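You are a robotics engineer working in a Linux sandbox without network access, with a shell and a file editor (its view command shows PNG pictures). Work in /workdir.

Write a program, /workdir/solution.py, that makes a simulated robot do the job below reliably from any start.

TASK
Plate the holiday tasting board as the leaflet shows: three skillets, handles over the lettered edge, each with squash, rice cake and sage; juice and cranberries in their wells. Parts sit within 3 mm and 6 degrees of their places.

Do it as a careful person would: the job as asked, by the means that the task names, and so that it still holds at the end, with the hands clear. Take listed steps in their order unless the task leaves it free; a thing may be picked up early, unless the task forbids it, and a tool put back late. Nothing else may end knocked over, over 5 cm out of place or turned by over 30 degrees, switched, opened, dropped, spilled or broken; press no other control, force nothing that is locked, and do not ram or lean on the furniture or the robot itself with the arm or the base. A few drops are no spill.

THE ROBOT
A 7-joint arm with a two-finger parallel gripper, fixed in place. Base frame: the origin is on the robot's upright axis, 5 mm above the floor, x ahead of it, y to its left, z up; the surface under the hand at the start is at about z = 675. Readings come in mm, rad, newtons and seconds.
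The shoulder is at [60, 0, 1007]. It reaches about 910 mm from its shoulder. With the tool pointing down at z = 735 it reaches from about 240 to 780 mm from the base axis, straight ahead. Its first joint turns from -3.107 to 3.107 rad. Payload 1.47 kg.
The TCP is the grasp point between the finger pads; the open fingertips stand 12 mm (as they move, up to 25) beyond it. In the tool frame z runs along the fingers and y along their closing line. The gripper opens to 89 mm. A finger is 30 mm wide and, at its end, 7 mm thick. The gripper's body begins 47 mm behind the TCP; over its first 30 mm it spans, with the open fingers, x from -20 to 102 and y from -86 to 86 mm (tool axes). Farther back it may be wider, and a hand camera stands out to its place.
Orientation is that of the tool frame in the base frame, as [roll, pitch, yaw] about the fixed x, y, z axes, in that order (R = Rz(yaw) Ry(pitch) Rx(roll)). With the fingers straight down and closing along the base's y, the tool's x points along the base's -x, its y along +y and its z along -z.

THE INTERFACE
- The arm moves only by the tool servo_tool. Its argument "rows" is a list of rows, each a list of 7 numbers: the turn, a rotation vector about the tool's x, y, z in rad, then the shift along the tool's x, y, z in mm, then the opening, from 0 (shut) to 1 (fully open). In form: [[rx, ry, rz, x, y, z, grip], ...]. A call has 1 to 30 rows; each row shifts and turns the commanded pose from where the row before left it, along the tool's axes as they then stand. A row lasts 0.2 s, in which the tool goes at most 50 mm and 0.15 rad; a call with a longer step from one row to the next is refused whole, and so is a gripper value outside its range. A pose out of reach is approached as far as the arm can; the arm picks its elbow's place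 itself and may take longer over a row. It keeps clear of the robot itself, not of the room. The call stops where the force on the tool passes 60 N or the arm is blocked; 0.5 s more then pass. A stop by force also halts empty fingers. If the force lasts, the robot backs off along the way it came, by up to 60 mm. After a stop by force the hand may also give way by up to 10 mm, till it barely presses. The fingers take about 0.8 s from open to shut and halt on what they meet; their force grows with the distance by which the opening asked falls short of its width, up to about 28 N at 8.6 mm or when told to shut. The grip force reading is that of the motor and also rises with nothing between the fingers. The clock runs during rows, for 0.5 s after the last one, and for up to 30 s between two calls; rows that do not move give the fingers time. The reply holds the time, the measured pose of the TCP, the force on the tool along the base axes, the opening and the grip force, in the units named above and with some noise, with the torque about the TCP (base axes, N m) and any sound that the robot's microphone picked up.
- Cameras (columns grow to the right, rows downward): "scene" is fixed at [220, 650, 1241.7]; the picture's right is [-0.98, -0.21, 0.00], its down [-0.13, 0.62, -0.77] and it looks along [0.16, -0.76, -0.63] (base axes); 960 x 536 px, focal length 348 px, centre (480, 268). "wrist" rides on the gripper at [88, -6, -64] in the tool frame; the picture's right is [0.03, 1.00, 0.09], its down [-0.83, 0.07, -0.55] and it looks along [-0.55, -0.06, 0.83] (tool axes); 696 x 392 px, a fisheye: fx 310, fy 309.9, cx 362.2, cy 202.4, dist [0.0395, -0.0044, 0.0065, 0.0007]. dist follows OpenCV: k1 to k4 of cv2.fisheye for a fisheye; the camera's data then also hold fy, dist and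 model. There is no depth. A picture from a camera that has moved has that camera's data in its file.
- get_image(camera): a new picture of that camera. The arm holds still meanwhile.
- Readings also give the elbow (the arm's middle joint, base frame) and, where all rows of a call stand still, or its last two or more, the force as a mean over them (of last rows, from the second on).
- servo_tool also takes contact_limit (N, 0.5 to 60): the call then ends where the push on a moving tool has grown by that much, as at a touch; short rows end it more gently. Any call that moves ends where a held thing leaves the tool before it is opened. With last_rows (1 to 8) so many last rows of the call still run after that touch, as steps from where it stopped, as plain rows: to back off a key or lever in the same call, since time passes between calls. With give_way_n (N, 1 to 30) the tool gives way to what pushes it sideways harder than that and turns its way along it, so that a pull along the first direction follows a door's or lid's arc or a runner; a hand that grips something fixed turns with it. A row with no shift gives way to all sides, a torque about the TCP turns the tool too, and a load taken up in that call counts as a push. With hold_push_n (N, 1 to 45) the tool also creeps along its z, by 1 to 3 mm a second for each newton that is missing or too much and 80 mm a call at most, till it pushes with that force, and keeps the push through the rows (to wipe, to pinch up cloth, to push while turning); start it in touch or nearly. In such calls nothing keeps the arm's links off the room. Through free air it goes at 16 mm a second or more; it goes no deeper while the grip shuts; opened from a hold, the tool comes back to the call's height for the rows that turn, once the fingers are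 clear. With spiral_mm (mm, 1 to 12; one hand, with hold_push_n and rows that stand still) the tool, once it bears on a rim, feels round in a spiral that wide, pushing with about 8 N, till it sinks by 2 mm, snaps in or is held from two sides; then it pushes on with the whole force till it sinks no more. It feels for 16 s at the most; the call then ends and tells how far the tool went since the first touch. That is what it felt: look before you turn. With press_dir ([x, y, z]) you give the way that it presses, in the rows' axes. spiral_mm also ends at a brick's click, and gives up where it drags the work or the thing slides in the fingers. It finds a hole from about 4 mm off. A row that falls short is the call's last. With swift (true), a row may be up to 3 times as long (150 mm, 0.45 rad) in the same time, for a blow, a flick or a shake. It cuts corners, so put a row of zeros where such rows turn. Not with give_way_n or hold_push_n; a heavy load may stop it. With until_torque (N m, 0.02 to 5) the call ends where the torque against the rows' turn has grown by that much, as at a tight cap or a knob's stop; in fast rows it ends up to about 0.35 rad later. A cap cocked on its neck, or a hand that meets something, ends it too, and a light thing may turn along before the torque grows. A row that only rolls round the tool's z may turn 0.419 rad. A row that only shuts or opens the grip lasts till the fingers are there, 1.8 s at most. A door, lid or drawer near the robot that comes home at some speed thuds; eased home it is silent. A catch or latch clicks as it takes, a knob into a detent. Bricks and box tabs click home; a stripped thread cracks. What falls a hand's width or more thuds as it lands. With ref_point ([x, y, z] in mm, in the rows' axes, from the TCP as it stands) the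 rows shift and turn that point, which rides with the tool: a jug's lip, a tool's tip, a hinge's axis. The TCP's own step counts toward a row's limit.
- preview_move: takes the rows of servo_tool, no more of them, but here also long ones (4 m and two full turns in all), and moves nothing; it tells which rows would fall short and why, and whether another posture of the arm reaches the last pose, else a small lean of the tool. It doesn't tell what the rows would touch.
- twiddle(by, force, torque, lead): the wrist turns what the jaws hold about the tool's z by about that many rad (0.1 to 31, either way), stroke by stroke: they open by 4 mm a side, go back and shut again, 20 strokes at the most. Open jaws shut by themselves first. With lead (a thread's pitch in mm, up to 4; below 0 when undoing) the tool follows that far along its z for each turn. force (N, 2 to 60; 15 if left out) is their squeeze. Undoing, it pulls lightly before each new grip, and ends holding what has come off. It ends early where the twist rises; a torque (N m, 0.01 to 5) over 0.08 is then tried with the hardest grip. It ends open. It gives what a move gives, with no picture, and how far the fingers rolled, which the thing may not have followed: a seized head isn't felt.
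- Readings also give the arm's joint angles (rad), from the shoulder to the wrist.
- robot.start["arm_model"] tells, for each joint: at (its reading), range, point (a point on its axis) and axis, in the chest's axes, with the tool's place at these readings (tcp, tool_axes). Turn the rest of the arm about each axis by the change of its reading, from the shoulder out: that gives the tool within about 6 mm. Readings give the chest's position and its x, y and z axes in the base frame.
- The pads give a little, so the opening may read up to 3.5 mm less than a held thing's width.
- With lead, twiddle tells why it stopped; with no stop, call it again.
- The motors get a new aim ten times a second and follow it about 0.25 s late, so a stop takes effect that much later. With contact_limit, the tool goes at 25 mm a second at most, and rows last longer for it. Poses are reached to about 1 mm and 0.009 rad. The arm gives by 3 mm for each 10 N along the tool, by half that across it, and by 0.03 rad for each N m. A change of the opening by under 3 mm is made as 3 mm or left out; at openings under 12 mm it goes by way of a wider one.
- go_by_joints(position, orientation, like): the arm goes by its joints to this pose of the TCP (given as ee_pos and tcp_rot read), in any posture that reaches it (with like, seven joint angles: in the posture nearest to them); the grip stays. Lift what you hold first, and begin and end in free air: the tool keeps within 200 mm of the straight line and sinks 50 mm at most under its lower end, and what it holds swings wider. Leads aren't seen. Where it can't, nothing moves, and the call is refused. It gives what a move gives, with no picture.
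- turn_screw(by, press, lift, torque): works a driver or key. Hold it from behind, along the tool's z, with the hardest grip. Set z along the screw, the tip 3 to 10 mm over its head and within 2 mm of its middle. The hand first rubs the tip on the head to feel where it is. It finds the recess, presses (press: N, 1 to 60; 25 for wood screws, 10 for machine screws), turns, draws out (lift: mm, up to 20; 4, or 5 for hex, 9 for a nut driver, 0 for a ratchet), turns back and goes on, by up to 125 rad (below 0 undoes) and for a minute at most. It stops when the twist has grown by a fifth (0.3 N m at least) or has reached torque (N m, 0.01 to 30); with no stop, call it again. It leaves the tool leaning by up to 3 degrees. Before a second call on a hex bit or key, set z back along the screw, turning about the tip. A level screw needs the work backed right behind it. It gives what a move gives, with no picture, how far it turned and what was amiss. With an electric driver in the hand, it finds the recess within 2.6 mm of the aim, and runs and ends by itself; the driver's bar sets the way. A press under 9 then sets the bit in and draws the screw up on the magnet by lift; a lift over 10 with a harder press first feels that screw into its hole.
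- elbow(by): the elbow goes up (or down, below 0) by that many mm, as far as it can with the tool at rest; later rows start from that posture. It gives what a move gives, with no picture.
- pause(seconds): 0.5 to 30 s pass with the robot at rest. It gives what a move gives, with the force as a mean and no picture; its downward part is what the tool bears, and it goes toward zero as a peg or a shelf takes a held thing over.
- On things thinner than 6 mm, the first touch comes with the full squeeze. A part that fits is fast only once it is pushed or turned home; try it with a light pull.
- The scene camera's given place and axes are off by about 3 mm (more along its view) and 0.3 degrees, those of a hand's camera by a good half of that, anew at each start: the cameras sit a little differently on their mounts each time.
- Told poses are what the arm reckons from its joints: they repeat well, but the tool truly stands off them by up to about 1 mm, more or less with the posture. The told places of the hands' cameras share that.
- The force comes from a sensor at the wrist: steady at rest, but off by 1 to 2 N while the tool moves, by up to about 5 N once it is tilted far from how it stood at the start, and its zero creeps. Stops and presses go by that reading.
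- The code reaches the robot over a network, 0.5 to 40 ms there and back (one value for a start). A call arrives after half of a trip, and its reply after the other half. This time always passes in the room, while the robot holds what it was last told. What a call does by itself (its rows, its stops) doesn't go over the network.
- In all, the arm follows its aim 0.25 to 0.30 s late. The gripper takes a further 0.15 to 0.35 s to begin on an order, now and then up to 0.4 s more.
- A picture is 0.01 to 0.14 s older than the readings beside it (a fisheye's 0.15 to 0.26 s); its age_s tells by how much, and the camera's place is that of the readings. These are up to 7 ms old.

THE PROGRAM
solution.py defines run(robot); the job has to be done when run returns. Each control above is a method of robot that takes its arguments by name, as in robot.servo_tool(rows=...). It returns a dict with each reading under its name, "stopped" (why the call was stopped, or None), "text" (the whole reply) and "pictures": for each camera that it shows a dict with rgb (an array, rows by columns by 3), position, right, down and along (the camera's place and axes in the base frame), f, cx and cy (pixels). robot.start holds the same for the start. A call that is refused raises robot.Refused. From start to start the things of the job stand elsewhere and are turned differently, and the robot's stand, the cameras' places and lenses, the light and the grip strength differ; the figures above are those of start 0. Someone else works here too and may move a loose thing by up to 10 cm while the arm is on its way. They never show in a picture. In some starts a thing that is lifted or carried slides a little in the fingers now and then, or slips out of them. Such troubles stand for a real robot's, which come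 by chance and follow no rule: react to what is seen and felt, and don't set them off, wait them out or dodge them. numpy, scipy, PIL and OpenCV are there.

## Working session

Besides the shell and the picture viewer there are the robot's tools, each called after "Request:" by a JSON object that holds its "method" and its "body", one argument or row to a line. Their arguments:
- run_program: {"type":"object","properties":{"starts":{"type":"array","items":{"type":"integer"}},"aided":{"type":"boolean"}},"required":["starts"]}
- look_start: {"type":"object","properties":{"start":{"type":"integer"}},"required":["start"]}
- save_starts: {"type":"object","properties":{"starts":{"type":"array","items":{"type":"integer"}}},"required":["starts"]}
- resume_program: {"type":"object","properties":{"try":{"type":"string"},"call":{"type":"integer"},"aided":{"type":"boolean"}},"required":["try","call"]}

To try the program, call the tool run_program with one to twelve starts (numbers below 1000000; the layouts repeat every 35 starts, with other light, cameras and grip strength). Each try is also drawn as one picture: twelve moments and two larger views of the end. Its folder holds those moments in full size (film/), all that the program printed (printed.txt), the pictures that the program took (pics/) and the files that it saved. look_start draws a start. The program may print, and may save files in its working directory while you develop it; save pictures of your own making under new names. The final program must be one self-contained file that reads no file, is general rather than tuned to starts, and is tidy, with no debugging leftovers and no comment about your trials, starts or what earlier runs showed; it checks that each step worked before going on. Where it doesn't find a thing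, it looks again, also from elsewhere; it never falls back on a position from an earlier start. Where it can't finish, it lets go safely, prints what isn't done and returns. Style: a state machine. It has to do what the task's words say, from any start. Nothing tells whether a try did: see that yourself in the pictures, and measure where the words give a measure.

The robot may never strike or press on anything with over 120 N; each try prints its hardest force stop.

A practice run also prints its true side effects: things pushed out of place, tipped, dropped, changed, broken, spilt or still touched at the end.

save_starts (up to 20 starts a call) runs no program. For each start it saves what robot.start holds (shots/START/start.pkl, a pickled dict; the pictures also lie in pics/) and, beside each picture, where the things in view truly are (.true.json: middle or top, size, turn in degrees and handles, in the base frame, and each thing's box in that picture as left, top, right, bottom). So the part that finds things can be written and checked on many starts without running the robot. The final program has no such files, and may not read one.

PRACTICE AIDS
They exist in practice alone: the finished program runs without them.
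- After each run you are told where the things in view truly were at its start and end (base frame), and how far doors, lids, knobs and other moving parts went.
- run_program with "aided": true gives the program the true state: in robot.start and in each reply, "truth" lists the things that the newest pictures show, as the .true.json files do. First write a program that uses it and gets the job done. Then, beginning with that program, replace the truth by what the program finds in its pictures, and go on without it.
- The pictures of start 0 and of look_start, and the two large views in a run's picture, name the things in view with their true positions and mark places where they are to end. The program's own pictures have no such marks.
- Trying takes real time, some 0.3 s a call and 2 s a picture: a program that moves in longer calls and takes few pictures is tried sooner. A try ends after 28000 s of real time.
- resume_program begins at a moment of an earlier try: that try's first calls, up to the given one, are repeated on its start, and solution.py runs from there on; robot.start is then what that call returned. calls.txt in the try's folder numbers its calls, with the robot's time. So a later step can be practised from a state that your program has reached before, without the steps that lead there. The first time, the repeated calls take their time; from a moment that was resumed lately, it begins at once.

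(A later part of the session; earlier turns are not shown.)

```bash
cd /workdir && cat src/c_vision.py
```

```text
# ------------------------------------------------------------------------------------ seeing
# A colour is (light, red, yellow): the logs of the brightness, of red / green and of green / blue.

CHANNEL_WEIGHTS = np.float32([1.0, 3.0, 1.5])
ANY_CHANGE, LIGHTER, LESS_BLUE = np.array([[0, 0, 0], [1, 0, 0], [-1, 1 / 3, 2 / 3]])
FIELD_OF_VIEW = np.radians(61)


class View:
    """One picture of the hand's camera; hidden lists the point sets that stand in its way."""

    def __init__(self, picture, mount, hidden):
        axes = np.column_stack([picture["right"], picture["down"], picture["along"]])
        self.told = Pose(picture["position"], Rotation.from_matrix(axes).as_matrix())
        self.pose = self.told @ mount
        self.focal = np.float32([picture["f"], picture["fy"]])
        self.centre = np.float32([picture["cx"], picture["cy"]])
        self.lens = np.float32([*picture["dist"][::-1], 1.0])
        r, g, b = cv2.split(np.log(blur(picture["rgb"], 0.7) + 8))
        self.colour = cv2.merge([(r + g + b) / 3, r - g, g - b])
        self.clear = np.zeros_like(r)
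        rim = np.sin(FIELD_OF_VIEW) * circle(48) + np.cos(FIELD_OF_VIEW) * UP
        for points, value in [(self.pose @ rim, 1.0)] + [(points, 0.0) for points in hidden]:
            cv2.fillConvexPoly(self.clear, cv2.convexHull(np.int32(self.project(points))), value)
        self.clear = cv2.erode(self.clear, np.ones((9, 9)))

    def project(self, points):
        ray = np.float32(points - self.pose.p) @ np.float32(self.pose.R)
        aside = np.hypot(ray[..., 0], ray[..., 1]) + 1e-6
        angle = np.minimum(np.arctan2(aside, ray[..., 2]), 1.3)
        stretch = angle * np.polyval(self.lens, angle ** 2) / aside
        return self.centre + self.focal * ray[..., :2] * stretch[..., None]

    def sample(self, points, *layers):
        """What the layers hold where a table of points shows in the picture."""
        pixels = self.project(points)
        return [cv2.remap(layer, pixels, None, cv2.INTER_LINEAR) for layer in layers]

    def shows(self, points):
        return self.sample(points[None], self.clear)[0][0] > 0.99

    @cached_property
    def grain(self):
        detail = blur(self.colour[..., 0], 1.0) - blur(self.colour[..., 0], 4.0)
        return self.clear * detail / np.sqrt(blur(detail ** 2, 6.0) + 0.01 ** 2)


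def blur(image, sigma):
    return cv2.GaussianBlur(np.float32(image), (0, 0), sigma)


def square(centre, half, step):
    line = np.arange(-half, half + step / 2, step)
    return centre + grid(line, line, [0]).reshape(len(line), len(line), 3)


@dataclass
class Outline:
    """Points on a thing's edges, with level normals that point outward."""
    points: np.ndarray
    normals: np.ndarray
    changes: np.ndarray  # how the colour changes on the way out

    def __add__(self, other):
        return Outline(np.vstack([self.points, other.points]), np.vstack([self.normals, other.normals]),
                       np.vstack([self.changes, other.changes]))

    def at(self, pose):
        return Outline(pose @ self.points, self.normals @ pose.R.T, self.changes)


def ring_outline(centre, radius, count=60, change=ANY_CHANGE):
    return Outline(centre + radius * circle(count), circle(count), np.tile(change, (count, 1)))


def line_outline(corners, z, spacing):
    """Along corners that run anticlockwise round the thing."""
    corners = np.array(corners, float)
    run = np.r_[0, np.cumsum(norm(np.diff(corners, axis=0)))]
    stops = np.linspace(0, run[-1], round(run[-1] / spacing) + 1)
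    points = np.column_stack([np.interp(stops, run, axis) for axis in corners.T] + [0 * stops + z])
    normals = np.cross(np.gradient(points, axis=0), UP)
    return Outline(points, normals / norm(normals)[:, None], np.zeros_like(points))


def tongue_outline(half_widths, yaw, z, spacing):
    """A leaf or handle that points along yaw, from its half-widths at some distances."""
    corners = [(d, -w) for d, w in half_widths] + list(half_widths[-2::-1])
    return line_outline(corners, z, spacing).at(upright([0, 0, 0], yaw))


def scaled(outlines, scale):
    whole = sum(outlines[1:], outlines[0])
    return Outline(whole.points * scale, whole.normals, whole.changes)


def board_outline(wide):
    outlines = [ring_outline([x, y, 0], r, round(2 * r), LIGHTER) for x, y, r in WELLS]
    x, y = BOARD_HALF
    for side in (1, -1):
        outlines.append(line_outline(side * np.array([(15 - x, -y), (x - 15, -y)]), 0, 5))
        outlines.append(line_outline(side * np.array([(x, 15 - y), (x, y - 15)]), 0, 5))
    return scaled(outlines, wide)


def part_outline(kind, scale, eye=1e6 * UP, change=ANY_CHANGE):
    """The edges that a part shows to an eye at this place of the part's own frame."""
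    if kind is SAGE:
        return scaled([tongue_outline(length * np.array(SAGE_LEAF), i * np.pi / 2, SAGE_LEAF_HEIGHT, 1.5)
                       for i, length in enumerate(2 * SAGE_LEAF_LENGTHS)], scale)
    if kind is FALLEN:
        side = [((z - kind.radius) * scale[2], r * scale[0]) for r, z in
                [(0, 0), *BOTTLE.profile, (0, BOTTLE.height)]]
        return tongue_outline(side, 0.0, BOTTLE.radius * scale[0], 2.5)
    radii, heights = np.array(kind.profile[-2:] if kind is BOTTLE else kind.profile).T
    eye, normals = eye / scale, circle(60)
    widest = ((radii - (normals @ eye)[:, None]) / (eye[2] - heights)).argmax(axis=1)
    points = radii[widest, None] * normals + heights[widest, None] * UP
    outlines = [Outline(points, normals, np.tile(change, (len(points), 1)))]
    if kind is SKILLET:
        outlines.append(tongue_outline(SKILLET_HANDLE, -np.pi / 2, 20.5, 2.0))
    if kind is POT:
        outlines.append(ring_outline(kind.height * UP, POT_WINDOW))
    return scaled(outlines, scale)


class Patch:
    """A level square of the workplace, as the views together show it from above.

    Edges are kept as complex numbers with twice the angle of their normals, so that light-dark
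    and dark-light count alike; a clear edge has a length near 1.
    """

    def __init__(self, views, centre, half, step):
        self.step = step
        self.points = square(centre, half, step)
        size = len(self.points)
        self.colour = np.zeros((size, size, 3), np.float32)
        self.edges = np.zeros((size, size), np.complex64)
        weights = np.full((size, size), 1e-9, np.float32)
        for view in views:
            reach = 1.6 * (view.pose.p[2] - centre[2])
            low, high = (np.clip(self.cell(view.pose.p + d), 0, size) for d in (-reach, reach))
            window = np.s_[low[1]:high[1], low[0]:high[0]]
            if min(high - low) < 5:
                continue
            colour, clear = view.sample(self.points[window], view.colour, view.clear)
            sight = view.pose.p - self.points[window]
            weight = cv2.erode(np.floor(clear + 0.01), np.ones((7, 7))) * np.float32(
                (sight[..., 2] / norm(sight)) ** 4 * (300 / norm(sight)) ** 2)
            along_y, along_x = np.gradient(blur(colour, 0.8) * CHANNEL_WEIGHTS, axis=(0, 1))
            slopes = (along_x + 1j * along_y) ** 2
            self.edges[window] += weight * slopes.sum(axis=2) / (np.abs(slopes).sum(axis=2) + 0.05 ** 2)
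            self.colour[window] += weight[..., None] * colour
            weights[window] += weight
        self.colour /= weights[..., None]
        self.edges /= weights
        self.seen = weights > 1e-3

    def cell(self, points):
        """Column and row."""
        return np.rint((points[..., :2] - self.points[0, 0, :2]) / self.step).astype(int)

    def lookup(self, layer, points):
        cells = np.clip(self.cell(points), 0, len(layer) - 1)
        return layer[cells[..., 1], cells[..., 0]]

    def response(self, outline):
        """For each cell: how well the edges follow the outline when it is centred there."""
        half = int(norm(outline.points[:, :2]).max() / self.step) + 3
        kernel = np.zeros((2 * half + 1, 2 * half + 1), np.complex64)
        column, row = np.rint(outline.points[:, :2] / self.step).astype(int).T + half
        np.add.at(kernel, (row, column), (outline.normals @ [1, 1j, 0]) ** 2 / len(row))
        return sum(cv2.filter2D(np.float32(part(self.edges)), -1, np.float32(part(kernel)),
                                borderType=cv2.BORDER_CONSTANT) for part in (np.real, np.imag))

    def peaks(self, response, least, count):
        tops = (response > least) & (response == ndimage.maximum_filter(response, int(20 / self.step)))
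        return self.points[tops][np.argsort(-response[tops])[:count]]

    def best_match(self, outline, centres, yaws):
        """The score and pose, out of these centres and yaws, at which the outline fits best."""
        best = (-1.0, None)
        for yaw in yaws:
            turned = outline.at(upright([0, 0, 0], yaw))
            edges = self.lookup(self.edges, centres[:, None] + turned.points)
            scores = (edges * (turned.normals @ [1, -1j, 0]) ** 2).real.mean(axis=1)
            if scores.max() > best[0]:
                best = (scores.max(), upright(centres[scores.argmax()], yaw))
        return best


def trace(view, outline, reach):
    """Looks across the outline for the true edge: which points have one, and the rays to them."""
    offsets = np.arange(-reach - 2, reach + 2.01, 0.125)
    lines = outline.points[:, None] + offsets[:, None] * outline.normals[:, None]
    colour, clear = view.sample(lines, view.colour, view.clear)
    slopes = ndimage.gaussian_filter(colour, (0.8, 4, 0), order=(0, 1, 0)) / 0.125
    strength = np.where(outline.changes.any(axis=1, keepdims=True),
                        (slopes * outline.changes[:, None]).sum(axis=2), norm(slopes * CHANNEL_WEIGHTS))
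    tops = (strength == ndimage.maximum_filter1d(strength, 5)) & (np.abs(offsets) <= reach)
    strength = tops * strength * (1 - 0.5 * (offsets / reach) ** 2)
    found = (clear.min(axis=1) > 0.99) & (strength.max(axis=1) > 0.025)
    return found, view.pose.inverse() @ lines[found, strength.argmax(axis=1)[found]]


def misfit(camera, outline, found, rays):
    """How far outside the outline the traced rays pass."""
    points, rays = outline.points[found], rays @ camera.R.T
    hits = camera.p + rays * ((points - camera.p)[:, 2] / rays[:, 2])[:, None]
    return ((hits - points) * outline.normals[found]).sum(axis=1)


def fit_outline(view, outline, pose, uneven=0.0, swing=None, fewest=40):
    """Shifts and turns the pose till the outline lies on the view's edges.

    The turn is swing(angle), if that is given. Returns the pose, and the share of the outline's
    visible points, counted as fewest at least, that then lie on an edge.
    """
    def moved(x):
        return pose @ Pose([x[0], x[1], 0]) @ (swing or partial(upright, 0 * UP))(x[2] / 50)

    def misfits(x):
        return misfit(view.pose, outline.at(moved(x)), *traced) - (0 if swing else x[3])

    x = np.zeros(4)
    for reach in (3.5, 2.0, 1.5):
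        traced = trace(view, outline.at(moved(x)), max(reach, 1.5 + uneven))
        x = least_squares(lambda x: np.r_[misfits(x), [0.1, 0.1, 0.1, 1.0] * x], x,
                          loss="cauchy", f_scale=reach / 4 + 1.5 * uneven).x
    visible = view.shows(moved(x) @ outline.points).sum()
    return moved(x), (np.abs(misfits(x)) < 0.7 + 0.6 * uneven).sum() / max(visible, fewest)


def find_table(views):
    """The height of the table's top: there the views agree best on the wood's grain."""
    points = square(np.mean([view.pose.p for view in views], axis=0), 480, 8)

    def agreement(depth):
        grain = np.array([view.sample(points - depth * UP, view.grain)[0] for view in views])
        return (grain.sum(axis=0) ** 2 - (grain ** 2).sum(axis=0)).sum()

    return points[0, 0, 2] - max(np.arange(230, 600, 2.0), key=agreement)


def find_board(views, near, half, wides):
    """The best match for the board's wells and edges: score, pose and width factor."""
    patch = Patch(views, near, half, 2.0)
    rims = [patch.response(ring_outline(0 * UP, wide * radius))
            for wide in wides[::3] for radius in (SKILLET_WELLS[0][2], SKILLET.radius)]
    centres = patch.peaks(np.max(rims, axis=0), -1.0, 14)
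    matches = []
    for wide in wides:
        for x, y, _ in SKILLET_WELLS:
            from_well = Pose([-x * wide, -y * wide, 0])
            score, pose = patch.best_match(board_outline(wide).at(from_well), centres,
                                           np.radians(np.arange(0, 360, 1.5)))
            matches.append((score, pose @ from_well, wide))
    return max(matches, key=lambda match: match[0])


def bare_board_outline(view, world, centre, radius):
    """The board's edges round a point, without those that the parts hide in this view."""
    bare = np.ones_like(view.clear)
    for part in world.parts:
        if not part.held:
            for shape in part_shapes(world, part.kind):
                pixels = view.project(part.pose @ (1.1 * shape))
                cv2.fillConvexPoly(bare, cv2.convexHull(np.int32(pixels)), 0.0)
    outline = board_outline(world.wide)
    points = world.board @ outline.points
    kept = (view.sample(points[None], 1 - bare)[0][0] < 0.5) & (norm(points - centre) < radius)
    return Outline(outline.points[kept], outline.normals[kept], outline.changes[kept])


def board_shift(view, world, point, radius):
    """How far the board is seen off its pose at this point; None if it is seen not to be there."""
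    outline = bare_board_outline(view, world, point, radius)
    if view.shows(world.board @ outline.points).sum() < 15:
        return 0 * UP
    frame = Pose(point, world.board.R)
    seen, share = fit_outline(view, outline.at(frame.inverse() @ world.board), frame, fewest=15)
    return seen.p - point if share > 0.5 and apart(seen, frame) < 3 else None


def find_moved_board(view, world):
    """The board's pose, if the view shows it within a hand's width of where it was."""
    patch = Patch([view], world.board.p, 360, 2.0)
    pose, outline = world.board, bare_board_outline(view, world, world.board.p, np.inf)
    for half, step, turns in ((132, 3.0, np.arange(-60, 61, 1.5)), (4, 1.0, np.arange(-2, 2.1, 0.5))):
        score, pose = patch.best_match(outline, square(pose.p, half, step).reshape(-1, 3),
                                       pose.yaw + np.radians(turns))
    return fit_outline(view, outline, pose)[0] if score > 0.35 else None


def calibrate(views, board, wide, height_known):
    """Fits the board's pose and size, and how the camera sits on its mount, to the board's edges.

    Also returns the median misfit in the view that fits worst.
    """
    unit = board_outline(1.0)
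    stiffness = np.r_[0, 0, 1e3 * height_known, 0, 0, np.full(6, 0.1), 1, 1]

    def unpack(x):
        return (upright(board.p + x[:3] * [1, 1, not height_known], board.yaw + x[3] / 150),
                wide + x[4] / 150, Pose(x[5:8], Rotation.from_rotvec(x[8:11] / 500).as_matrix()))

    def misfits(x):
        pose, size, mount = unpack(x)
        outline = scaled([unit], size).at(pose)
        growth = np.where(unit.changes.any(axis=1), x[11], x[12])
        return [misfit(view.told @ mount, outline, found, rays) - growth[found]
                for view, (found, rays) in zip(views, traces)]

    x = np.zeros(13)
    for reach in (8.0, 5.0, 3.0, 2.0, 1.5):
        pose, size, _ = unpack(x)
        traces = [trace(view, scaled([unit], size).at(pose), reach) for view in views]
        x = least_squares(lambda x: np.concatenate(misfits(x) + [stiffness * x]), x,
                          loss="cauchy", f_scale=reach / 5).x
        for view in views:
            view.pose = view.told @ unpack(x)[2]
    return (*unpack(x), max(np.median(np.abs(np.r_[values, 9.0])) for values in misfits(x)))


def whiteness(colour):
    return colour @ np.float32([1, -3, -3])


def find_leaflet(views, world):
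    """Its lower edge is a line beyond the board, with wood before it and paper behind it."""
    centre = world.board.at_height(world.table).p
    patch = Patch(views, centre + 5 * UP, 560, 4.0)
    white = np.where(patch.seen, whiteness(patch.colour), np.nan)
    points = square(0 * UP, 500, 4.0)[:, 140:215]
    matches = []
    for yaw in azimuth(centre) + np.radians(np.arange(-75, 76, 1.5)):
        turned = upright(centre, yaw) @ points
        values = patch.lookup(white, turned)
        steps = np.nan_to_num(np.tanh(np.maximum(values[:, 4:] - values[:, :-4], 0) / 0.5))
        for cells in range(86, 124, 3):
            kernel = np.r_[-np.ones(12), np.ones(cells), -np.ones(12)] / cells
            scores = ndimage.correlate1d(steps, kernel, axis=0, mode="constant")
            row, column = np.unravel_index(scores.argmax(), scores.shape)
            matches.append((scores.max(), upright(turned[row, column + 2], yaw), 4.0 * cells))
    return max(matches, key=lambda match: match[0])


def looks_like(kind, patch, pose, scale):
    """Whether the colours at this pose, and round it, are those of such a part."""
    def colours(points):
        return patch.lookup(patch.colour, pose @ (scale[2 if kind is FALLEN else 0] * points))

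    if kind is FALLEN:
        cap, juice = (np.median(colours([x, 0, 0] + 3 * circle(8)), axis=0) for x in (37, 12))
        return cap[1] < -0.1 and juice[1] > 0.15 and juice[2] > 0.35
    if kind is SAGE:
        inside = np.vstack([radius * circle(4) for radius in (10, 12, 14, 16)])
    elif kind is POT:
        inside = (POT_WINDOW + kind.radius) / 2 * circle(24)
    else:
        inside = np.vstack([share * kind.profile[-1][0] * circle(16) for share in (0.4, 0.6, 0.8)])
    colour = np.median(colours(inside), axis=0)
    _, red, yellow = colour
    contrast = colour - colours((kind.radius + 7) * circle(32))
    if kind is SKILLET:
        return abs(red) < 0.18 and yellow < 0.16 and np.percentile(contrast[:, 0], 35) < -0.2
    if kind is SQUASH:
        return red > 0.15 and yellow > 0.25 and np.median(contrast @ [0, 1, 1]) > 0.25
    if kind is RICE:
        return 0.0 < red < 0.38 and 0.1 < yellow < 0.8 and np.median(norm(contrast * CHANNEL_WEIGHTS)) > 0.15
    if kind is SAGE:
        return -0.3 < red < 0.08 and yellow > 0.04 and np.median(contrast @ [0, -2, 1]) > 0.1
    if kind is POT:
        return red < 0.25 and yellow < 0.3 and np.median(whiteness(contrast)) > 0.2
    return red < -0.08 and yellow > 0.1 and np.median(contrast[:, 1]) < -0.2


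def find_parts(views, kind, scale, foot, half, step):
    """Parts of this kind that stand near the point foot and as high: (score, pose), best first."""
    outline = part_outline(kind, scale)
    face = outline.points[:, 2].mean()
    patch = Patch(views, foot + face * UP, half, step)
    if kind in (SAGE, FALLEN):
        shapes = [outline.at(upright(0 * UP, yaw)) for yaw in np.arange(0, kind.period, 0.15)]
    else:
        shapes = [ring_outline(0 * UP, kind.radius * scale[0]) if kind is SKILLET else outline]
    yaws = np.arange(0, kind.period or 0.01, np.radians(2))
    found = []
    for point in patch.peaks(np.max([patch.response(shape) for shape in shapes], axis=0), 0.4, 60):
        score, pose = patch.best_match(outline, square(point, step, step).reshape(-1, 3), yaws)
        if looks_like(kind, patch, pose, scale):
            found.append((score, pose.at_height(foot[2])))
    return sorted(found, key=lambda match: -match[0])


def measure_part(view, kind, scale, pose, stacked=False):
    """The exact pose of a part that is roughly at this one, and how well its outline fits."""
    fits = []
    for turn in (0, np.pi / 2) if kind is SAGE else (0,):
        guess = pose @ upright(0 * UP, turn)
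        outline = part_outline(kind, scale, guess.inverse() @ view.pose.p,
                               LESS_BLUE if stacked and kind is RICE else ANY_CHANGE)
        fits.append(fit_outline(view, outline, guess, uneven=1.0 * (kind in (SQUASH, RICE))))
    return max(fits, key=lambda fit: fit[1])


def triangulate(views, kind, scale, pose):
    """The pose of a part whose height is only roughly known: where the views' sights of it cross."""
    face = part_outline(kind, scale).points[:, 2].mean() * UP
    pull, total = 1e-3 * np.eye(3), 1e-3 * (pose.p + face)
    for view in views:
        if apart(view.pose, pose) < 1.3 * (view.pose.p - pose.p - face)[2]:
            seen, share = measure_part(view, kind, scale, pose)
            sight = seen.p + face - view.pose.p
            across = (np.eye(3) - np.outer(sight, sight) / (sight @ sight)) * (share > 0.55)
            pull, total = pull + across, total + across @ view.pose.p
    return Pose(np.linalg.solve(pull, total) - face, pose.R)


def measure_tall(views, board, wide):
    """The height factor of the things, from how far the bottles' caps stand over the board."""
    def bottles(tall):
        return tall, find_parts(views, BOTTLE, np.array([wide, wide, tall]),
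                                board.p - BOARD_THICKNESS * tall * UP, 760, 2.0)[:3]

    tall, found = max((bottles(tall) for tall in np.arange(0.84, 1.2, 0.04)),
                      key=lambda option: sum(score for score, _ in option[1]) - abs(option[0] - 1) / 1e3)
    scale = np.array([wide, wide, tall])
    rises = [triangulate(views, BOTTLE, scale, triangulate(views, BOTTLE, scale, pose)).p[2] - pose.p[2]
             for _, pose in found]
    return tall + np.median(rises or [0.0]) / (BOTTLE.height - 6 - BOARD_THICKNESS)


def find_stray(views, world, part, half):
    """The kind and pose in which a lost part is seen, on the table or on top of anything."""
    matches = []
    for kind in (BOTTLE, FALLEN) if part.kind in (BOTTLE, FALLEN) else (part.kind,):
        others = [other.pose for other in world.parts
                  if other is not part and (other.kind is kind or other.well is None)]
        seats = [world.place(k, 0).p[2] for k in (STACK[1:] if kind.food else [kind]) if k.wells]
        for height in [world.table + 1.5, world.board.p[2]] + seats:
            for score, pose in find_parts(views, kind, world.scale, part.pose.at_height(height).p, half, 2.0):
                support = world.support(kind, pose.p)
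                score -= 0.3 * (abs(support - height) > 5) + apart(pose, part.pose) / 4000
                if score > 0.5 and all(apart(pose, other) > 25 for other in others):
                    matches.append((score, kind, pose.at_height(support)))
    return max(matches, key=lambda match: match[0])[1:] if matches else None


def swung(skillet_tool, angle):
    """How a skillet moves, in its own frame, when it swings down by this angle in the fingers."""
    pads = skillet_tool @ [0, 0, tip_length(18) - 6]
    axis = np.cross(pads, UP)
    return Pose(pads, Rotation.from_rotvec(angle * axis / norm(axis)).as_matrix()) @ Pose(-pads)


def measure_held_skillet(view, scale, hand, tool):
    """The tool's true pose in the frame of a skillet that may have slid or sagged; None if unseen."""
    pose = hand @ tool.inverse()
    outline = part_outline(SKILLET, scale, pose.inverse() @ view.pose.p)
    pose, share = max((fit_outline(view, outline, pose @ swung(tool, angle), swing=partial(swung, tool))
                       for angle in np.radians([0, 4, 8, 12, 16])), key=lambda fit: fit[1])
    return pose.inverse() @ hand if share > 0.45 else None
```

```bash
cd /workdir && cat src/d_plan.py
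```

```text
# ---------------------------------------------------------------------------------- planning

PAD_HALF_WIDTH = 15.0


@lru_cache
def finger_points(opening):
    """Points on both fingers, in the tool frame."""
    inner, tip = opening / 2, tip_length(opening)
    across = np.linspace(-PAD_HALF_WIDTH, PAD_HALF_WIDTH, 5)
    one = np.vstack([grid(across, [inner, inner + 7], [tip, tip - 8]),
                     grid(across, [inner, inner + 12], [tip - 17, tip - 28]),
                     grid(across[::2], [inner + 18], [tip - 40])])
    return np.vstack([one, one * [1, -1, 1]])


@lru_cache
def body_points(opening):
    """Points on the finger links, the gripper's body, the camera and the wrist."""
    inner, tip = opening / 2, tip_length(opening)
    link = np.vstack([grid([-20, 0, 20], [inner + 30], [tip - 53]),
                      grid([-20, 0, 20], [inner + 42, max(inner + 42, 68)], [-47])])
    ring = circle(24)
    return np.vstack([link, link * [1, -1, 1],
                      grid(np.linspace(-20, 20, 4), np.linspace(-40, 40, 7), [-47]),
                      grid(np.linspace(30, 106, 7), np.linspace(-28, 28, 5), [-47]),
                      grid([110], np.linspace(-28, 28, 5), [-75, -100]),
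                      ring * [40, 54, 0] - [0, 0, 72], ring * [44, 54, 0] - [0, 0, 110],
                      ring * 50 - [0, 0, 160], ring * 55 - [0, 0, 220], ring * 60 - [0, 0, 290]])


def hand_points(opening):
    return np.vstack([finger_points(opening), body_points(opening)])


def hand_shapes(opening):
    """The pieces of the hand that its camera sees, each as a set of points."""
    inner, tip = opening / 2, tip_length(opening)
    across = [-PAD_HALF_WIDTH, PAD_HALF_WIDTH + 1]
    knuckle = grid(across, [inner, inner + 19], [tip - 42])
    pad = np.vstack([grid(across, [inner, inner + 8], [tip + 1]),
                     grid(across, [inner + 13], [tip - 15]), knuckle])
    link = np.vstack([knuckle, grid([-20, 20], [inner + 34], [tip - 53]),
                      grid([-20, 20], [0.4 * inner, inner + 44], [-47]),
                      grid([-20, 20], [0, 70], [-75])])
    palm = grid([-22, 26], [-45, 0, 45], [-50, -75])
    return [pad, link, pad * [1, -1, 1], link * [1, -1, 1], palm]


@dataclass
class Hold:
    """One way to hold a part."""
    tool: Pose    # the tool in the part's frame
    width: float  # expected width between the pads
    gap: float    # how much wider the fingers stand as they come
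    cost: float
    slack: float = 10.0  # how much wider they stand as they go
    drop: float = 0.0    # how far over its seat the part is let go
    hinged: bool = False  # the part can swing down between the pads


def pad_hold(point, yaw, pitch, width, gap, cost=0.0, **release):
    """The pads close on the upright line through point and reach down to its height."""
    R = tool_pose([0, 0, 0], yaw, pitch).R
    corner = -PAD_HALF_WIDTH * np.sign(pitch)
    on_line = R @ [corner * min(abs(pitch) / 0.7, 0.85), 0, tip_length(width)]
    lowest = R @ [corner, 0, tip_length(width)]
    tool = Pose(point - np.array([on_line[0], on_line[1], lowest[2]]), R)
    return Hold(tool, width, gap, cost + 4 * abs(pitch) + 6 * pitch ** 2, **release)


def handle_hold(world, pitch):
    """The handle holds level only between pads that reach deep, and as near the pan as they can.

    The camera stands over the pan, toward which a positive pitch points the fingers. Their tips
    just clear the board's edge.
    """
    ahead, rise = PAD_HALF_WIDTH * np.cos(pitch), PAD_HALF_WIDTH * abs(np.sin(pitch))
    distance = 45.5 * world.wide + ahead + max(0.0, -20 * np.tan(pitch))
    over_edge = (BOARD_HALF[1] + SKILLET_WELLS[0][1] + 1) * world.wide - distance
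    height = rise + 2.0
    if pitch >= 0:
        height = max(height, -SKILLET.seat * world.tall + 0.8 + max(0.0, over_edge) * np.tan(pitch))
    R = tool_pose(0 * UP, np.pi / 2, pitch).R
    width = 17.3 * world.wide
    return Hold(Pose([0, -distance, height] - tip_length(width) * R[:, 2], R), width, 16,
                4 * abs(pitch - 0.1) + 6 * pitch ** 2, hinged=True)


def rim_hold(world, side, angle):
    """The pads pinch the skillet's leaning wall."""
    R = tool_pose(0 * UP, angle + side * np.pi / 2, 0, side * np.arctan(0.81 * world.wide / world.tall)).R
    wall = world.scale * (36.4 * heading(angle) + 12.5 * UP)
    return Hold(Pose(wall - tip_length(6) * R[:, 2], R), 5.6 * world.wide, 8, 10.0, slack=7)


def holds(world, part):
    kind, wide, tall = part.kind, world.wide, world.tall
    over_rim = (TRAY_RIM - TRAY_FLOOR) * tall + 1.5
    if kind is SKILLET:
        return ([handle_hold(world, pitch) for pitch in np.arange(-2, 10) / 10]
                + [rim_hold(world, side, angle) for angle in np.radians(np.arange(-45, 226, 15))
                   for side in (1, -1)])
    if kind is FALLEN:
        return [pad_hold(4 * UP, 0, -pitch, 34.5 * wide, 14, -6 * pitch)
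                for pitch in (0.35, 0.45, 0.55)]
    if kind is SQUASH:
        # Beside a squash, the skillet's wall leaves room for the fingertips only near the top.
        over_wall = 12.7 * tall
        height, gap = ((over_wall, 3.5) if world.over_board(part.pose.p)
                       else (max(over_rim, 16 * tall - 6), 9))
        return [pad_hold(height * UP, 0, pitch, 48.1 * wide, gap, 10 * pitch,
                         slack=2.8, drop=max(0.0, over_wall - height))
                for pitch in np.arange(0, 0.61, 0.1)]
    if kind is RICE:
        return [pad_hold((over_rim + 0.5) * UP, 0, pitch, 39.5 * wide, 10, slack=13)
                for pitch in np.arange(0, 0.73, 0.12)]
    if kind is SAGE:
        return [pad_hold(over_rim * UP, np.pi / 4 + skew, pitch,
                         wide * np.hypot(10.3 * np.cos(skew), 15.1 * np.sin(skew)), 12, 6 * abs(skew))
                for skew in np.radians(np.arange(-75, 91, 15)) for pitch in np.arange(0, 0.73, 0.12)]
    if kind is POT:
        return [pad_hold(18 * tall * UP, 0, pitch, 50.5 * wide, 12)
                for pitch in np.arange(0, 1.06, 0.15)]
    return [pad_hold(73 * tall * UP, 0, pitch, 19.3 * wide, 16) for pitch in np.arange(0, 1.06, 0.15)]


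def same_poses(kind, pose):
    """All poses in which the part looks as it does in this one."""
    turns = np.arange(0, 2 * np.pi - 1e-6, kind.period or np.pi / 12)
    return [pose @ upright([0, 0, 0], turn) for turn in turns]


def approach(pose, distance):
    """The pose from which the fingers go straight in: from above, in the plane of the pads."""
    closing = pose.R[:, 1]
    way = UP - (UP @ closing) * closing
    return pose.shifted(distance * way / norm(way))


def posture_cost(pose, headroom=0.0):
    """How awkward the pose is for the arm; infinite if it is out of reach."""
    spare = min(spare_reach(pose), spare_reach(pose.shifted(headroom * UP)))
    twist = abs(tool_angles(pose)[0])
    cramp = min(norm(wrist_centre(pose)[:2]), span(pose @ [105, 0, -60]))
    if spare < 0 or twist > 3.3 or cramp < 105 or pose.tilt < np.radians(108):
        return np.inf
    return (2 * max(0, 1 - spare / 30) + 20 * max(0, twist - 2.6) ** 2 + 0.1 * twist
            + 3 * max(0, 1 - (cramp - 105) / 100))


def grasp_cost(pose, opening, obstacles):
    cost = posture_cost(pose, headroom=45)
    if not np.isfinite(cost):
        return cost
    aside, above = obstacles.gaps(pose @ finger_points(opening))
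    finger_room = aside[above < 0.5].min(initial=50)
    body_room = obstacles.clearance(pose @ body_points(opening))
    if finger_room < 1 or body_room < 2:
        return np.inf
    return cost + 8 * max(0, 1 - finger_room / 10) ** 2 + 8 * max(0, 1 - body_room / 25) ** 2


@dataclass
class Plan:
    hold: Hold
    pick: Pose  # of the tool
    put: Pose
    well: int   # None if the part is only set aside
    cost: float


def targets(world, part, well):
    """Poses of the part at that well, or else at free places from which it is easy to take."""
    if well is not None:
        return same_poses(part.kind, world.goal(part.kind, well))
    kind = BOTTLE if part.kind is FALLEN else part.kind
    spots = world.tray_spots if kind.food else world.table_spots
    obstacles = world.obstacles(without=part)
    points = part_points(world, kind) * [1.2, 1.2, 1] + 5 * UP
    easy = min(holds(world, Part(kind, Pose())), key=lambda hold: hold.cost)
    poses = [upright((a + b) / 2, part.pose.yaw + turn)
             for a, b in combinations_with_replacement(spots, 2) for turn in np.arange(12) * np.pi / 6]
    poses = [pose for pose in poses if 330 < span(pose.p) < 620 and obstacles.clearance(pose @ points) > 4
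             and grasp_cost(pose @ easy.tool, easy.width + easy.gap, obstacles) < 2]
    return [pose @ world.stood_up for pose in poses] if part.kind is FALLEN else poses


def put_costs(hold, poses, obstacles):
    """The cost and the tool's pose for each of the part's poses that the hold allows."""
    puts = [(pose @ hold.tool).shifted(hold.drop * UP) for pose in poses]
    costs = [grasp_cost(put, hold.width + hold.slack, obstacles) for put in puts]
    return [(cost, put) for cost, put in zip(costs, puts) if np.isfinite(cost)]


def best_plan(world, part, well):
    """The easiest way to bring the part to that well, or aside; None if there is none."""
    obstacles, poses = world.obstacles(without=part), targets(world, part, well)
    best = None
    for hold in sorted(holds(world, part), key=lambda hold: hold.cost):
        if best is not None and hold.cost > best.cost:
            break
        picks = [pose @ hold.tool for pose in same_poses(part.kind, part.pose)]
        picks = [(grasp_cost(pick, hold.width + hold.gap, obstacles) + failure_cost(part, pick), pick)
                 for pick in picks]
        picks = [(cost, pick) for cost, pick in picks if np.isfinite(cost)]
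        for put_cost, put in put_costs(hold, poses, obstacles) if picks else []:
            for pick_cost, pick in picks:
                cost = hold.cost + put_cost + pick_cost + 0.15 * abs(wrap(put.yaw - pick.yaw))
                if best is None or cost < best.cost:
                    best = Plan(hold, pick, put, well, cost)
    return best


def failure_cost(part, pick):
    return sum(6.0 for failed in part.failed_grasps
               if norm(failed.p - pick.p) < 25 and np.abs(failed.R - pick.R).max() < 0.3)


def route(start, goal, points, obstacles, margin=14.0):
    """Waypoints round the base from start to goal, as low as the things in the way allow."""
    a, b = (np.array([span(pose.p), azimuth(pose.p), pose.p[2], *tool_angles(pose)])
            for pose in (start, goal))
    d = b - a
    travel = np.hypot(d[0], d[1] * max(a[0], b[0]))
    count = int(max(travel / 42, (abs(d[1] + d[3]) + norm(d[4:])) / 0.14)) + 1

    def waypoint(t, z):
        distance, angle, _, yaw, pitch, roll = a + t * d
        pose = tool_pose(polar(distance, angle, z), angle + yaw, pitch, roll)
        for _ in range(60):
            if spare_reach(pose) >= (0 if 0 < t < 1 else -4):
                break
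            pose = pose.shifted(-5 * heading(angle))
        return pose

    steps = np.linspace(0, 1, count + 1)
    heights = a[2] + steps * d[2]
    if travel > 2 or count > 1:
        for _ in range(2):
            lifts = [obstacles.lift_needed(waypoint(t, z) @ points, 18.0, margin)
                     for t, z in zip(steps, heights)]
            heights = np.maximum(heights, ndimage.maximum_filter1d(heights + lifts, 3))
    return [waypoint(t, z) for t, z in zip(steps, heights)] + [goal]


CAMERA_IN_TOOL = np.array([88.0, 0.0, -67.0])
SIGHT_IN_TOOL = np.array([-np.sin(0.33), 0.0, np.cos(0.33)])  # passes well clear of the fingers


def viewpoint(point, distance, yaw, points, obstacles):
    """A tool pose that shows the point from about that distance and yaw, from above if it can."""
    found = []
    for turn in np.radians(np.arange(-150, 181, 30)):
        for pitch in (0.3, 0.1, 0.45, 0.6, 0.8, 1.0):
            for farther in (0, 35, 70, 130):
                R = tool_pose([0, 0, 0], yaw + turn, pitch).R
                pose = Pose(point - R @ (CAMERA_IN_TOOL + (distance + farther) * SIGHT_IN_TOOL), R)
                cost = 0.5 * posture_cost(pose) + 1.5 * abs(turn) + 4 * abs(pitch - 0.3) + farther / 40
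                if np.isfinite(cost):
                    found.append((cost, pose))
    for _, pose in sorted(found, key=lambda option: option[0]):
        if obstacles.clearance(pose @ points) > 20:
            return pose
    raise Setback("there is no place to look from")
```

```bash
cd /workdir && cat src/e_job.py
```

```text
# --------------------------------------------------------------------------------------- job

SWEEP_STEP = np.radians(15)
ANGLE_TOLERANCE = np.radians(3.5)
LIMIT, ANGLE_LIMIT = 2.8, np.radians(5)
MOST_TRIES, MOST_SETBACKS = 8, 40


class State(Enum):
    SURVEY = auto()
    CALIBRATE = auto()
    TAKE_STOCK = auto()
    CHOOSE = auto()
    LOOK = auto()
    SEARCH = auto()
    GRASP = auto()
    CARRY = auto()
    FIND_BOARD = auto()
    SET_DOWN = auto()
    SET_ASIDE = auto()
    CHECK = auto()
    INSPECT = auto()
    DONE = auto()


class Job:
    """The state machine: each state is the method of its name, and returns the next state."""

    def __init__(self, robot):
        self.robot = robot
        self.arm = Arm(robot)
        self.world = World()
        self.home = self.arm.pose
        self.world.table = self.home.p[2] - 200
        self.mount = Pose()    # how the camera sits off its told pose
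        self.sweep_views = {}
        self.part = None       # the part in work, with its well and plan
        self.well = None
        self.plan = None
        self.board_in_doubt = False
        self.board_just_found = False
        self.inspections = 0
        self.setbacks = 0

    def run(self):
        state = State.SURVEY
        while state is not State.DONE and self.setbacks < MOST_SETBACKS:
            try:
                state = getattr(self, state.name.lower())()
            except (Setback, self.robot.Refused) as setback:
                print(f"{state.name}: {setback}")
                state = self.recover()
        self.finish()

    # ---- moving and looking

    @property
    def holding(self):
        return self.part is not None and self.part.held

    def carried_points(self):
        """The hand and what it holds, in the tool frame."""
        tool, held = self.plan.hold.tool, part_points(self.world, self.part.kind)
        angles = (0.7, 1.4) if self.part.dangles else ()
        held = np.vstack([held] + [swung(tool, angle) @ held for angle in angles])
        return np.vstack([hand_points(self.arm.opening), tool.inverse() @ held])

    def rest_pose(self, angle):
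        return tool_pose(polar(450, angle, self.world.table + 260), angle, 0.2)

    def travel(self, goal, settle=0):
        """Takes the empty hand to the goal."""
        arm, obstacles = self.arm, self.world.obstacles()
        points = hand_points(arm.asked_opening)
        way = route(arm.aim, goal, points, obstacles)
        if arm.twisted and norm(goal.p - arm.aim.p) > 200 or not arm.can_reach(way):
            clear = polar(min(span(arm.aim.p), 490), azimuth(arm.aim.p), self.world.table + 230)
            arm.move(route(arm.aim, Pose(clear, arm.aim.R), points, obstacles))
            arm.raise_elbow(self.rest_pose(azimuth(goal.p)))
            way = route(arm.aim, goal, points, obstacles)
        if not arm.move(way, settle=settle):
            raise Setback(f"the hand did not get there: {arm.stopped}")

    def picture(self, of_held=False):
        hidden = hand_shapes(self.arm.opening)
        if self.holding and not of_held:
            hidden += [self.plan.hold.tool.inverse() @ (1.1 * shape)
                       for shape in part_shapes(self.world, self.part.kind)]
        return View(self.robot.get_image(camera="wrist")["pictures"]["wrist"], self.mount,
                    [self.arm.pose @ points for points in hidden])

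    def look_at(self, point, distance, yaw):
        points = np.vstack([hand_points(self.arm.asked_opening), hand_points(FULL_OPENING)])
        self.travel(viewpoint(point, distance, yaw, points, self.world.obstacles()), settle=2)
        if self.arm.asked_opening < FULL_OPENING:
            self.arm.set_opening(FULL_OPENING)
        return self.picture()

    def look_at_part(self, kind, pose, yaw):
        return self.look_at(self.world.middle(kind, pose), 180 if kind.food else 230, yaw)

    def sweep(self, middle, half_angle):
        """Adds views on a zigzag round the base, near and far by turns, and returns them all."""
        low, high = np.rint(np.clip(middle + np.radians([-half_angle, half_angle]), -2.1, 2.1) / SWEEP_STEP)
        steps = [step for step in range(int(low), int(high) + 1) if step not in self.sweep_views]
        if azimuth(self.arm.pose.p) > middle:
            steps.reverse()
        for step in steps:
            distance, pitch = (410, 0.42) if step % 2 else (530, 0.75)
            angle = step * SWEEP_STEP
            self.travel(tool_pose(polar(distance, angle, self.world.table + 230), angle, pitch), settle=2)
            self.sweep_views[step] = self.picture()
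        return list(self.sweep_views.values())

    # ---- finding out what is where

    def survey(self):
        world, angle = self.world, azimuth(self.home.p)
        world.table, world.board = self.home.p[2] - 230, None
        self.sweep_views = {}
        self.arm.asked_opening = FULL_OPENING
        self.arm.raise_elbow(self.rest_pose(angle))
        for half_angle in (45, 75, 120):
            views = self.sweep(angle, half_angle)
            table = find_table(views)
            score, board, wide = find_board(views, polar(300, angle, table + 20), 760,
                                            np.arange(0.86, 1.22, 0.02))
            if score > 0.4:
                world.table, world.board, world.wide = table, board, wide
                return State.CALIBRATE
        raise Setback("the board is not to be seen")

    def calibrate(self):
        world = self.world
        views = [view for view in self.sweep(azimuth(world.board.p), 55)
                 if view.shows(world.board @ board_outline(world.wide).points).mean() > 0.5
                 and norm((view.pose.p - world.board.p)[:2]) < 250]
        views += [self.look_at(world.board.p, 300, azimuth(world.board.p) + turn) for turn in (-2, 0, 2)]
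        world.board, world.wide, self.mount, worst = calibrate(views, world.board, world.wide, False)
        if worst > 0.6:
            raise Setback("the views of the board do not agree")
        board = world.board.at_height(self.feel_board())
        world.board, world.wide, self.mount, _ = calibrate(views, board, world.wide, True)
        for view in self.sweep_views.values():
            view.pose = view.told @ self.mount
        return State.TAKE_STOCK

    def feel_board(self):
        """The height of the board's top, by a light touch between the wells."""
        arm, board = self.arm, self.world.board
        arm.set_opening(18.0)
        spot = board @ (self.world.wide * np.array([48.0, 22.0, 0.0]))
        yaw = azimuth(spot) + wrap(board.yaw - azimuth(spot), np.pi)
        touching = tool_pose(spot + tip_length(arm.opening) * UP, yaw)
        self.travel(touching.shifted(30 * UP))
        for step, back in ((2.0, 4.0), (0.6, 150.0)):
            if arm.move([touching.shifted(-15 * UP)], step=step, touch=2):
                raise Setback("the board is not felt where it was seen")
            height = arm.pose.p[2]
            arm.move([touching.at_height(height + back)], settle=1)
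        return height - tip_length(arm.opening)

    def take_stock(self):
        world = self.world
        for half_angle in (55, 85, 110):
            views = self.sweep(azimuth(world.board.p), half_angle)
            world.tall = measure_tall(views, world.board, world.wide)
            world.table = world.board.p[2] - BOARD_THICKNESS * world.tall
            _, world.leaflet, world.leaflet_width = find_leaflet(views, world)
            world.parts = []
            for kind in (BOTTLE, SKILLET, POT, SQUASH, SAGE, RICE):
                ground = world.board.at_height(world.ground(kind)).p
                for score, pose in find_parts(views, kind, world.scale, ground, 760, 2.0):
                    if (score > 0.55 and len(world.of_kind(kind)) < len(kind.wells)
                            and world.obstacles().clearance(pose @ np.array([10 * UP])) > 5):
                        world.parts.append(Part(kind, pose))
            if len(world.parts) == sum(len(kind.wells) for kind in KINDS):
                break
            self.sweep_views = {}
        world.tray_spots = [part.pose.p for part in world.parts if part.kind.food]
        world.table_spots = [part.pose.p for part in world.parts if not part.kind.food]
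        return State.CHOOSE

    def choose(self):
        """Takes up the first place, in the leaflet's order, that is still to be filled."""
        if self.board_in_doubt:
            return State.FIND_BOARD
        for kind in KINDS:
            for well in range(len(kind.wells)):
                tasks = [task for task in self.tasks(kind, well) if task[0].tries < MOST_TRIES]
                if tasks:
                    self.part, self.well = min(tasks, key=lambda task: self.effort(*task))
                    return State.LOOK
        self.part = None
        return State.INSPECT

    def tasks(self, kind, well):
        """The moves, as (part, well), of which any one is the next step toward filling this place."""
        world = self.world
        layers = STACK if kind in STACK else [kind]
        below, above = layers[:layers.index(kind)], layers[layers.index(kind) + 1:]
        if world.is_filled(kind, well) or not all(world.is_filled(k, well) for k in below):
            return []
        on_top = [world.at_well(k, well) for k in above if world.at_well(k, well)]
        if on_top:
            return [(on_top[-1], None)]
        if world.at_well(kind, well):
            return [(world.at_well(kind, well), well)]
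        fallen = [(part, None) for part in world.of_kind(FALLEN) if kind is BOTTLE]
        return fallen + [(part, well) for part in world.of_kind(kind) if part.well is None]

    def effort(self, part, well):
        plan = best_plan(self.world, part, well)
        return (100 if plan is None else plan.cost) + span(part.pose.p) / 500 + 2 * part.tries

    def make_plan(self):
        """Straight to the well if that is easy enough, else by way of a free place."""
        direct = None if self.well is None else best_plan(self.world, self.part, self.well)
        if direct is not None and direct.cost < 12:
            return direct
        aside = best_plan(self.world, self.part, None)
        return aside if direct is None or aside is not None and aside.cost + 6 < direct.cost else direct

    def look(self):
        """Measures the part from close by, and notes what else has been moved."""
        part = self.part
        part.tries += 1
        plan = self.make_plan()
        expected = part.pose
        view = self.look_at_part(part.kind, expected, plan.pick.yaw if plan else azimuth(expected.p))
        self.note_moved_parts(view)
        if apart(part.pose, expected) > 25:
            return State.LOOK
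        if not self.measure(view, part, 25):
            return State.SEARCH
        self.plan = self.make_plan()
        if self.plan is None:
            raise Setback(f"there is no way to take the {part.kind.name}")
        return State.GRASP

    def measure(self, view, part, within):
        """Updates the part's pose, if the view shows it that near to where it is thought to be."""
        scale = self.world.scale
        for _, pose in find_parts([view], part.kind, scale, part.pose.p, within + 110, 1.0):
            if apart(pose, part.pose) < within:
                pose, share = measure_part(view, part.kind, scale, pose, part.well is not None)
                if share > 0.45:
                    part.pose = pose
                    return True
        return False

    def note_moved_parts(self, view):
        world = self.world
        for kind in KINDS:
            loose = [part for part in world.of_kind(kind) if part.well is None]
            if not loose:
                continue
            ground = view.pose.at_height(world.ground(kind)).p
            found = find_parts([view], kind, world.scale, ground, 260, 1.5)
            for score, pose in found:
                missing = [part for part in loose if apart(part.pose, pose) < 130
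                           and all(apart(part.pose, seen) > 10 for _, seen in found)]
                if (score > 0.72 and missing and not world.over_board(pose.p)
                        and all(apart(part.pose, pose) > 10 for part in world.parts)):
                    min(missing, key=lambda part: apart(part.pose, pose)).pose = pose

    def search(self):
        """Looks for the part round where it was last, then all over the table."""
        world, part = self.world, self.part
        print(f"SEARCH: the {part.kind.name} is not where it was")
        part.well, part.placed = None, False
        angle = azimuth(part.pose.p)
        last = polar(np.clip(span(part.pose.p), 300, 700), angle, world.table)
        views = [self.look_at(last + side * heading(angle + np.pi / 2), 320, angle) for side in (-70, 70)]
        found = find_stray(views, world, part, 280)
        if found is None:
            self.sweep_views = {}
            found = find_stray(self.sweep(azimuth(world.board.p), 85), world, part, 900)
        if found is None:
            part.tries += 3
        else:
            part.kind, part.pose = found
        return State.CHOOSE

    def find_board(self):
        """Measures anew where the board is."""
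        world = self.world
        for turn in (0, 1, -1, 0):
            view = self.look_at(world.board.p, 330, azimuth(world.board.p) + turn)
            if board_shift(view, world, world.board.p, np.inf) is not None:
                self.board_in_doubt, self.board_just_found = False, True
                return State.CHOOSE
            world.move_board(find_moved_board(view, world) or world.board)
        raise Setback("the board is not to be found")

    def look_at_well(self, part, yaw):
        """A view of a part at its well, brought into line with the board's edges round about."""
        world, well = self.world, part.kind.wells[part.well]
        view = self.look_at_part(part.kind, part.pose, yaw)
        shift = board_shift(view, world, part.pose.p, 140)
        if shift is None:
            self.board_in_doubt = True
        else:
            world.well_shifts[well] = (world.well_shifts.get(well, 0.0) + shift) / 2
            view.pose = view.pose.shifted(world.well_shifts[well] - shift)
        return view

    # ---- handling a part

    def grasp(self):
        arm, part, hold, pick = self.arm, self.part, self.plan.hold, self.plan.pick
        arm.set_opening(hold.width + hold.gap)
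        self.travel(approach(pick, 32), settle=2)
        if not self.still_there(part):
            raise Setback(f"the {part.kind.name} is not under the fingers")
        part.failed_grasps.append(pick)
        arm.move([pick], step=5, touch=4, settle=1)
        if norm(arm.pose.p - pick.p) > 2.5:
            raise Setback(f"the fingers met something on their way to the {part.kind.name}")
        miss = Pose((pick.inverse() @ arm.pose.p) * [1, 0, 1])
        hold.tool, self.plan.put = hold.tool @ miss, self.plan.put @ miss
        arm.grip(hold.width - part.kind.pinch)
        if not arm.gripping or abs(arm.opening - hold.width) > 6:
            arm.set_opening(max(arm.opening, hold.width) + hold.gap)
            raise Setback(f"the fingers did not get hold of the {part.kind.name}")
        part.held, part.well, part.placed = True, None, False
        if not arm.move([approach(pick, 25)], step=12, settle=2):
            raise Setback(f"the {part.kind.name} was not lifted: {arm.stopped}")
        if hold.hinged and self.hold_as_seen() is None:
            arm.move([pick], step=3, touch=6)
            self.let_go(part.pose.p[2], None)
            raise Setback("the skillet does not stay level in this hold")
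        part.failed_grasps.pop()
        return State.CARRY

    def still_there(self, part):
        """A last look from close by; of two in a row that find nothing, the second does not count."""
        pose, share = measure_part(self.picture(), part.kind, self.world.scale, part.pose)
        part.missed = not part.missed and (share < 0.4 or apart(pose, part.pose) > 4)
        return not part.missed

    def hold_as_seen(self):
        view = self.picture(of_held=True)
        return measure_held_skillet(view, self.world.scale, self.arm.pose, self.plan.hold.tool)

    def carry(self):
        """Takes the part over its place; a skillet, which can swing down, is watched on the way."""
        arm, part, plan, hold = self.arm, self.part, self.plan, self.plan.hold
        way = route(arm.aim, self.hover_pose(), self.carried_points(), self.world.obstacles(without=part),
                    margin=24.0 if hold.hinged else 14.0)
        watched, tool = hold.hinged and not part.dangles, hold.tool
        for leg in np.array_split(way, len(way) // 5 + 1 if watched else 1):
            if not arm.move(list(leg), step=30, settle=2) or not arm.gripping:
                raise Setback(f"the {part.kind.name} did not get there: {arm.stopped}")
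            if watched and (tool := self.hold_as_seen()) is None:
                part.dangles = True
                raise Setback("the skillet has swung down in the fingers")
        if plan.well is not None and not self.board_just_found:
            self.board_in_doubt = board_shift(self.picture(), self.world, plan.put.p, np.inf) is None
            if self.board_in_doubt:
                raise Setback("the board is not where it was")
        levelled = plan.put @ hold.tool.inverse() @ tool
        if watched and spare_reach(levelled) > 0:
            plan.put, hold.tool = levelled, tool
            arm.move([self.hover_pose()], step=12)
        return State.SET_DOWN

    def hover_pose(self):
        put = self.plan.put
        if not self.part.dangles:
            return put.shifted((28 if self.part.kind is SKILLET else 24) * UP)
        pan = (put @ self.plan.hold.tool.inverse()).p
        return Pose([pan[0], pan[1], put.p[2] + 120], put.R)

    def set_aside(self):
        """Plans a free place for the held part."""
        world, plan = self.world, self.plan
        puts = put_costs(plan.hold, targets(world, self.part, None), world.obstacles(without=self.part))
        plan.well = None
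        _, plan.put = min(puts or [(0.0, plan.pick)],
                          key=lambda put: put[0] + 0.15 * abs(wrap(put[1].yaw - self.arm.pose.yaw)))
        return State.CARRY

    def set_down(self):
        part, plan = self.part, self.plan
        if part.dangles:
            self.arm.move([plan.put.shifted(14 * UP)], step=5, touch=8)
        height = self.lower(plan.put)
        if plan.well is not None and not part.kind.food and height > 4:
            self.feel_for_well(height)
        elif height > 12:
            raise Setback(f"something is in the way of the {part.kind.name}")
        if part.kind is FALLEN:
            part.kind, plan.hold.tool = BOTTLE, self.world.stood_up @ plan.hold.tool
        self.let_go((plan.put @ plan.hold.tool.inverse()).p[2] - plan.hold.drop, plan.well)
        return State.CHOOSE if plan.well is None else State.CHECK

    def let_go(self, height, well):
        arm, part, hold = self.arm, self.part, self.plan.hold
        rested = arm.pose @ hold.tool.inverse()
        arm.set_opening(arm.opening + hold.slack)
        part.pose = upright(rested.p, rested.yaw).at_height(height)
        part.held, part.dangles, part.well = False, False, well
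        arm.move([approach(arm.aim, max(30.0, part.kind.height * self.world.tall + 35 - hold.tool.p[2]))],
                 step=12)

    def lower(self, put):
        """Lowers the held part till it touches; returns how far over put the tool then is."""
        arm, kind, hold = self.arm, self.part.kind, self.plan.hold
        step, touch = (0.8, 1.5) if kind.pinch < 5 else (1.5, 3.0)
        if arm.move([put.shifted(12 * UP)], step=5, touch=3, settle=1):
            for attempt in range(4):
                if attempt:
                    arm.move([put.at_height(arm.pose.p[2] + 3)], settle=1)
                arm.move([put.shifted((0 if hold.drop else -4) * UP)], step=step, touch=touch)
                if apart(arm.pose, put) < 0.65:
                    break
        if not arm.gripping and arm.pose.p[2] - put.p[2] > 4:
            raise Setback(f"the {kind.name} is no longer in the fingers")
        return arm.pose.p[2] - put.p[2]

    def feel_for_well(self, first_height):
        """The part touched early: it bears on the well's rim, or has slid down in the fingers."""
        arm, put = self.arm, self.plan.put

        def feel(offset):
            arm.move([arm.aim.at_height(put.p[2] + 22), put.shifted(offset + 22 * UP)], step=12)
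            return self.lower(put.shifted(offset))

        pattern = [*2.2 * circle(4), *upright(0 * UP, np.pi / 4) @ (3.5 * circle(4)), *5.5 * circle(8)]
        offsets, heights = [0 * UP], [first_height]
        while pattern and len(offsets) < 20:
            dips = np.maximum(max(heights) - np.array(heights) - 0.8, 0)
            deepest = dips @ offsets / max(dips.sum(), 1e-6)
            offsets.append(deepest if norm(deepest - offsets).min() > 0.6 else pattern.pop(0))
            heights.append(feel(offsets[-1]))
            seated = max(3.0, max(heights) - 4.5)
            best = np.argmin(heights)
            if heights[best] < seated <= heights[-1]:
                heights[best] = feel(offsets[best])
            if heights[best] < seated:
                return
        raise Setback(f"the {self.part.kind.name} does not go into its well")

    def check(self):
        world, part = self.world, self.part
        self.board_just_found = False
        if not self.measure(self.look_at_well(part, self.arm.pose.yaw), part, 12):
            return State.SEARCH
        distance, angle = world.error(part)
        if part.tries < 4:
            part.placed = distance < part.kind.tolerance and angle < ANGLE_TOLERANCE
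        else:
            part.placed = distance < LIMIT and angle < ANGLE_LIMIT
        return State.CHOOSE

    def inspect(self):
        """Looks once more at every place, since a later step may have disturbed it."""
        world = self.world
        self.inspections += 1
        if self.inspections > 3 or not any(part.placed for part in world.parts):
            return State.DONE
        self.find_board()
        for layers in (STACK, [POT], [BOTTLE]):
            for well in range(len(layers[0].wells)):
                parts = [world.at_well(kind, well) for kind in layers if world.is_filled(kind, well)]
                if not parts:
                    continue
                self.part = parts[-1]
                view = self.look_at_well(self.part, azimuth(self.part.pose.p))
                if not self.measure(view, self.part, 12):
                    return State.SEARCH
                for part in parts:
                    pose, share = measure_part(view, part.kind, world.scale, part.pose, stacked=True)
                    if share > 0.55:
                        part.pose = pose
                    distance, angle = world.error(part)
                    part.placed = distance < LIMIT and angle < ANGLE_LIMIT
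                if not all(part.placed for part in parts):
                    return State.CHOOSE
        return State.DONE

    # ---- when a step fails, and at the end

    def recover(self):
        arm, part = self.arm, self.part
        self.setbacks += 1 if self.world.parts else MOST_SETBACKS / 4
        lost = self.holding and not arm.gripping
        if lost:
            fallen = arm.pose @ self.plan.hold.tool.inverse()
            part.held = part.dangles = False
            part.pose = upright(fallen.p, fallen.yaw).at_height(self.world.ground(part.kind))
            arm.set_opening(self.plan.hold.width + self.plan.hold.slack)
        self.rise()
        if not self.world.parts:
            return State.SURVEY
        return State.SEARCH if lost else State.SET_ASIDE if self.holding else State.CHOOSE

    def rise(self):
        lift = self.world.table + (110 if self.holding else 170) - self.arm.aim.p[2]
        self.arm.move([self.arm.aim.shifted(np.clip(lift, 10, 60) * UP)], step=12)

    def finish(self):
        arm, world = self.arm, self.world
        if self.holding:
            arm.move([arm.aim.at_height(world.table)], step=3, touch=3)
            arm.set_opening(arm.opening + 10)
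            self.part.held = False
            self.rise()
        try:
            self.travel(self.rest_pose(azimuth(arm.pose.p)))
        except (Setback, self.robot.Refused) as setback:
            print(f"The hand is not at its rest: {setback}")
        undone = [f"{kind.name} {well + 1}" for kind in KINDS for well in range(len(kind.wells))
                  if not world.is_filled(kind, well)]
        print("Not done: " + ", ".join(undone) if undone else "The board is plated.")


def run(robot):
    Job(robot).run()
```

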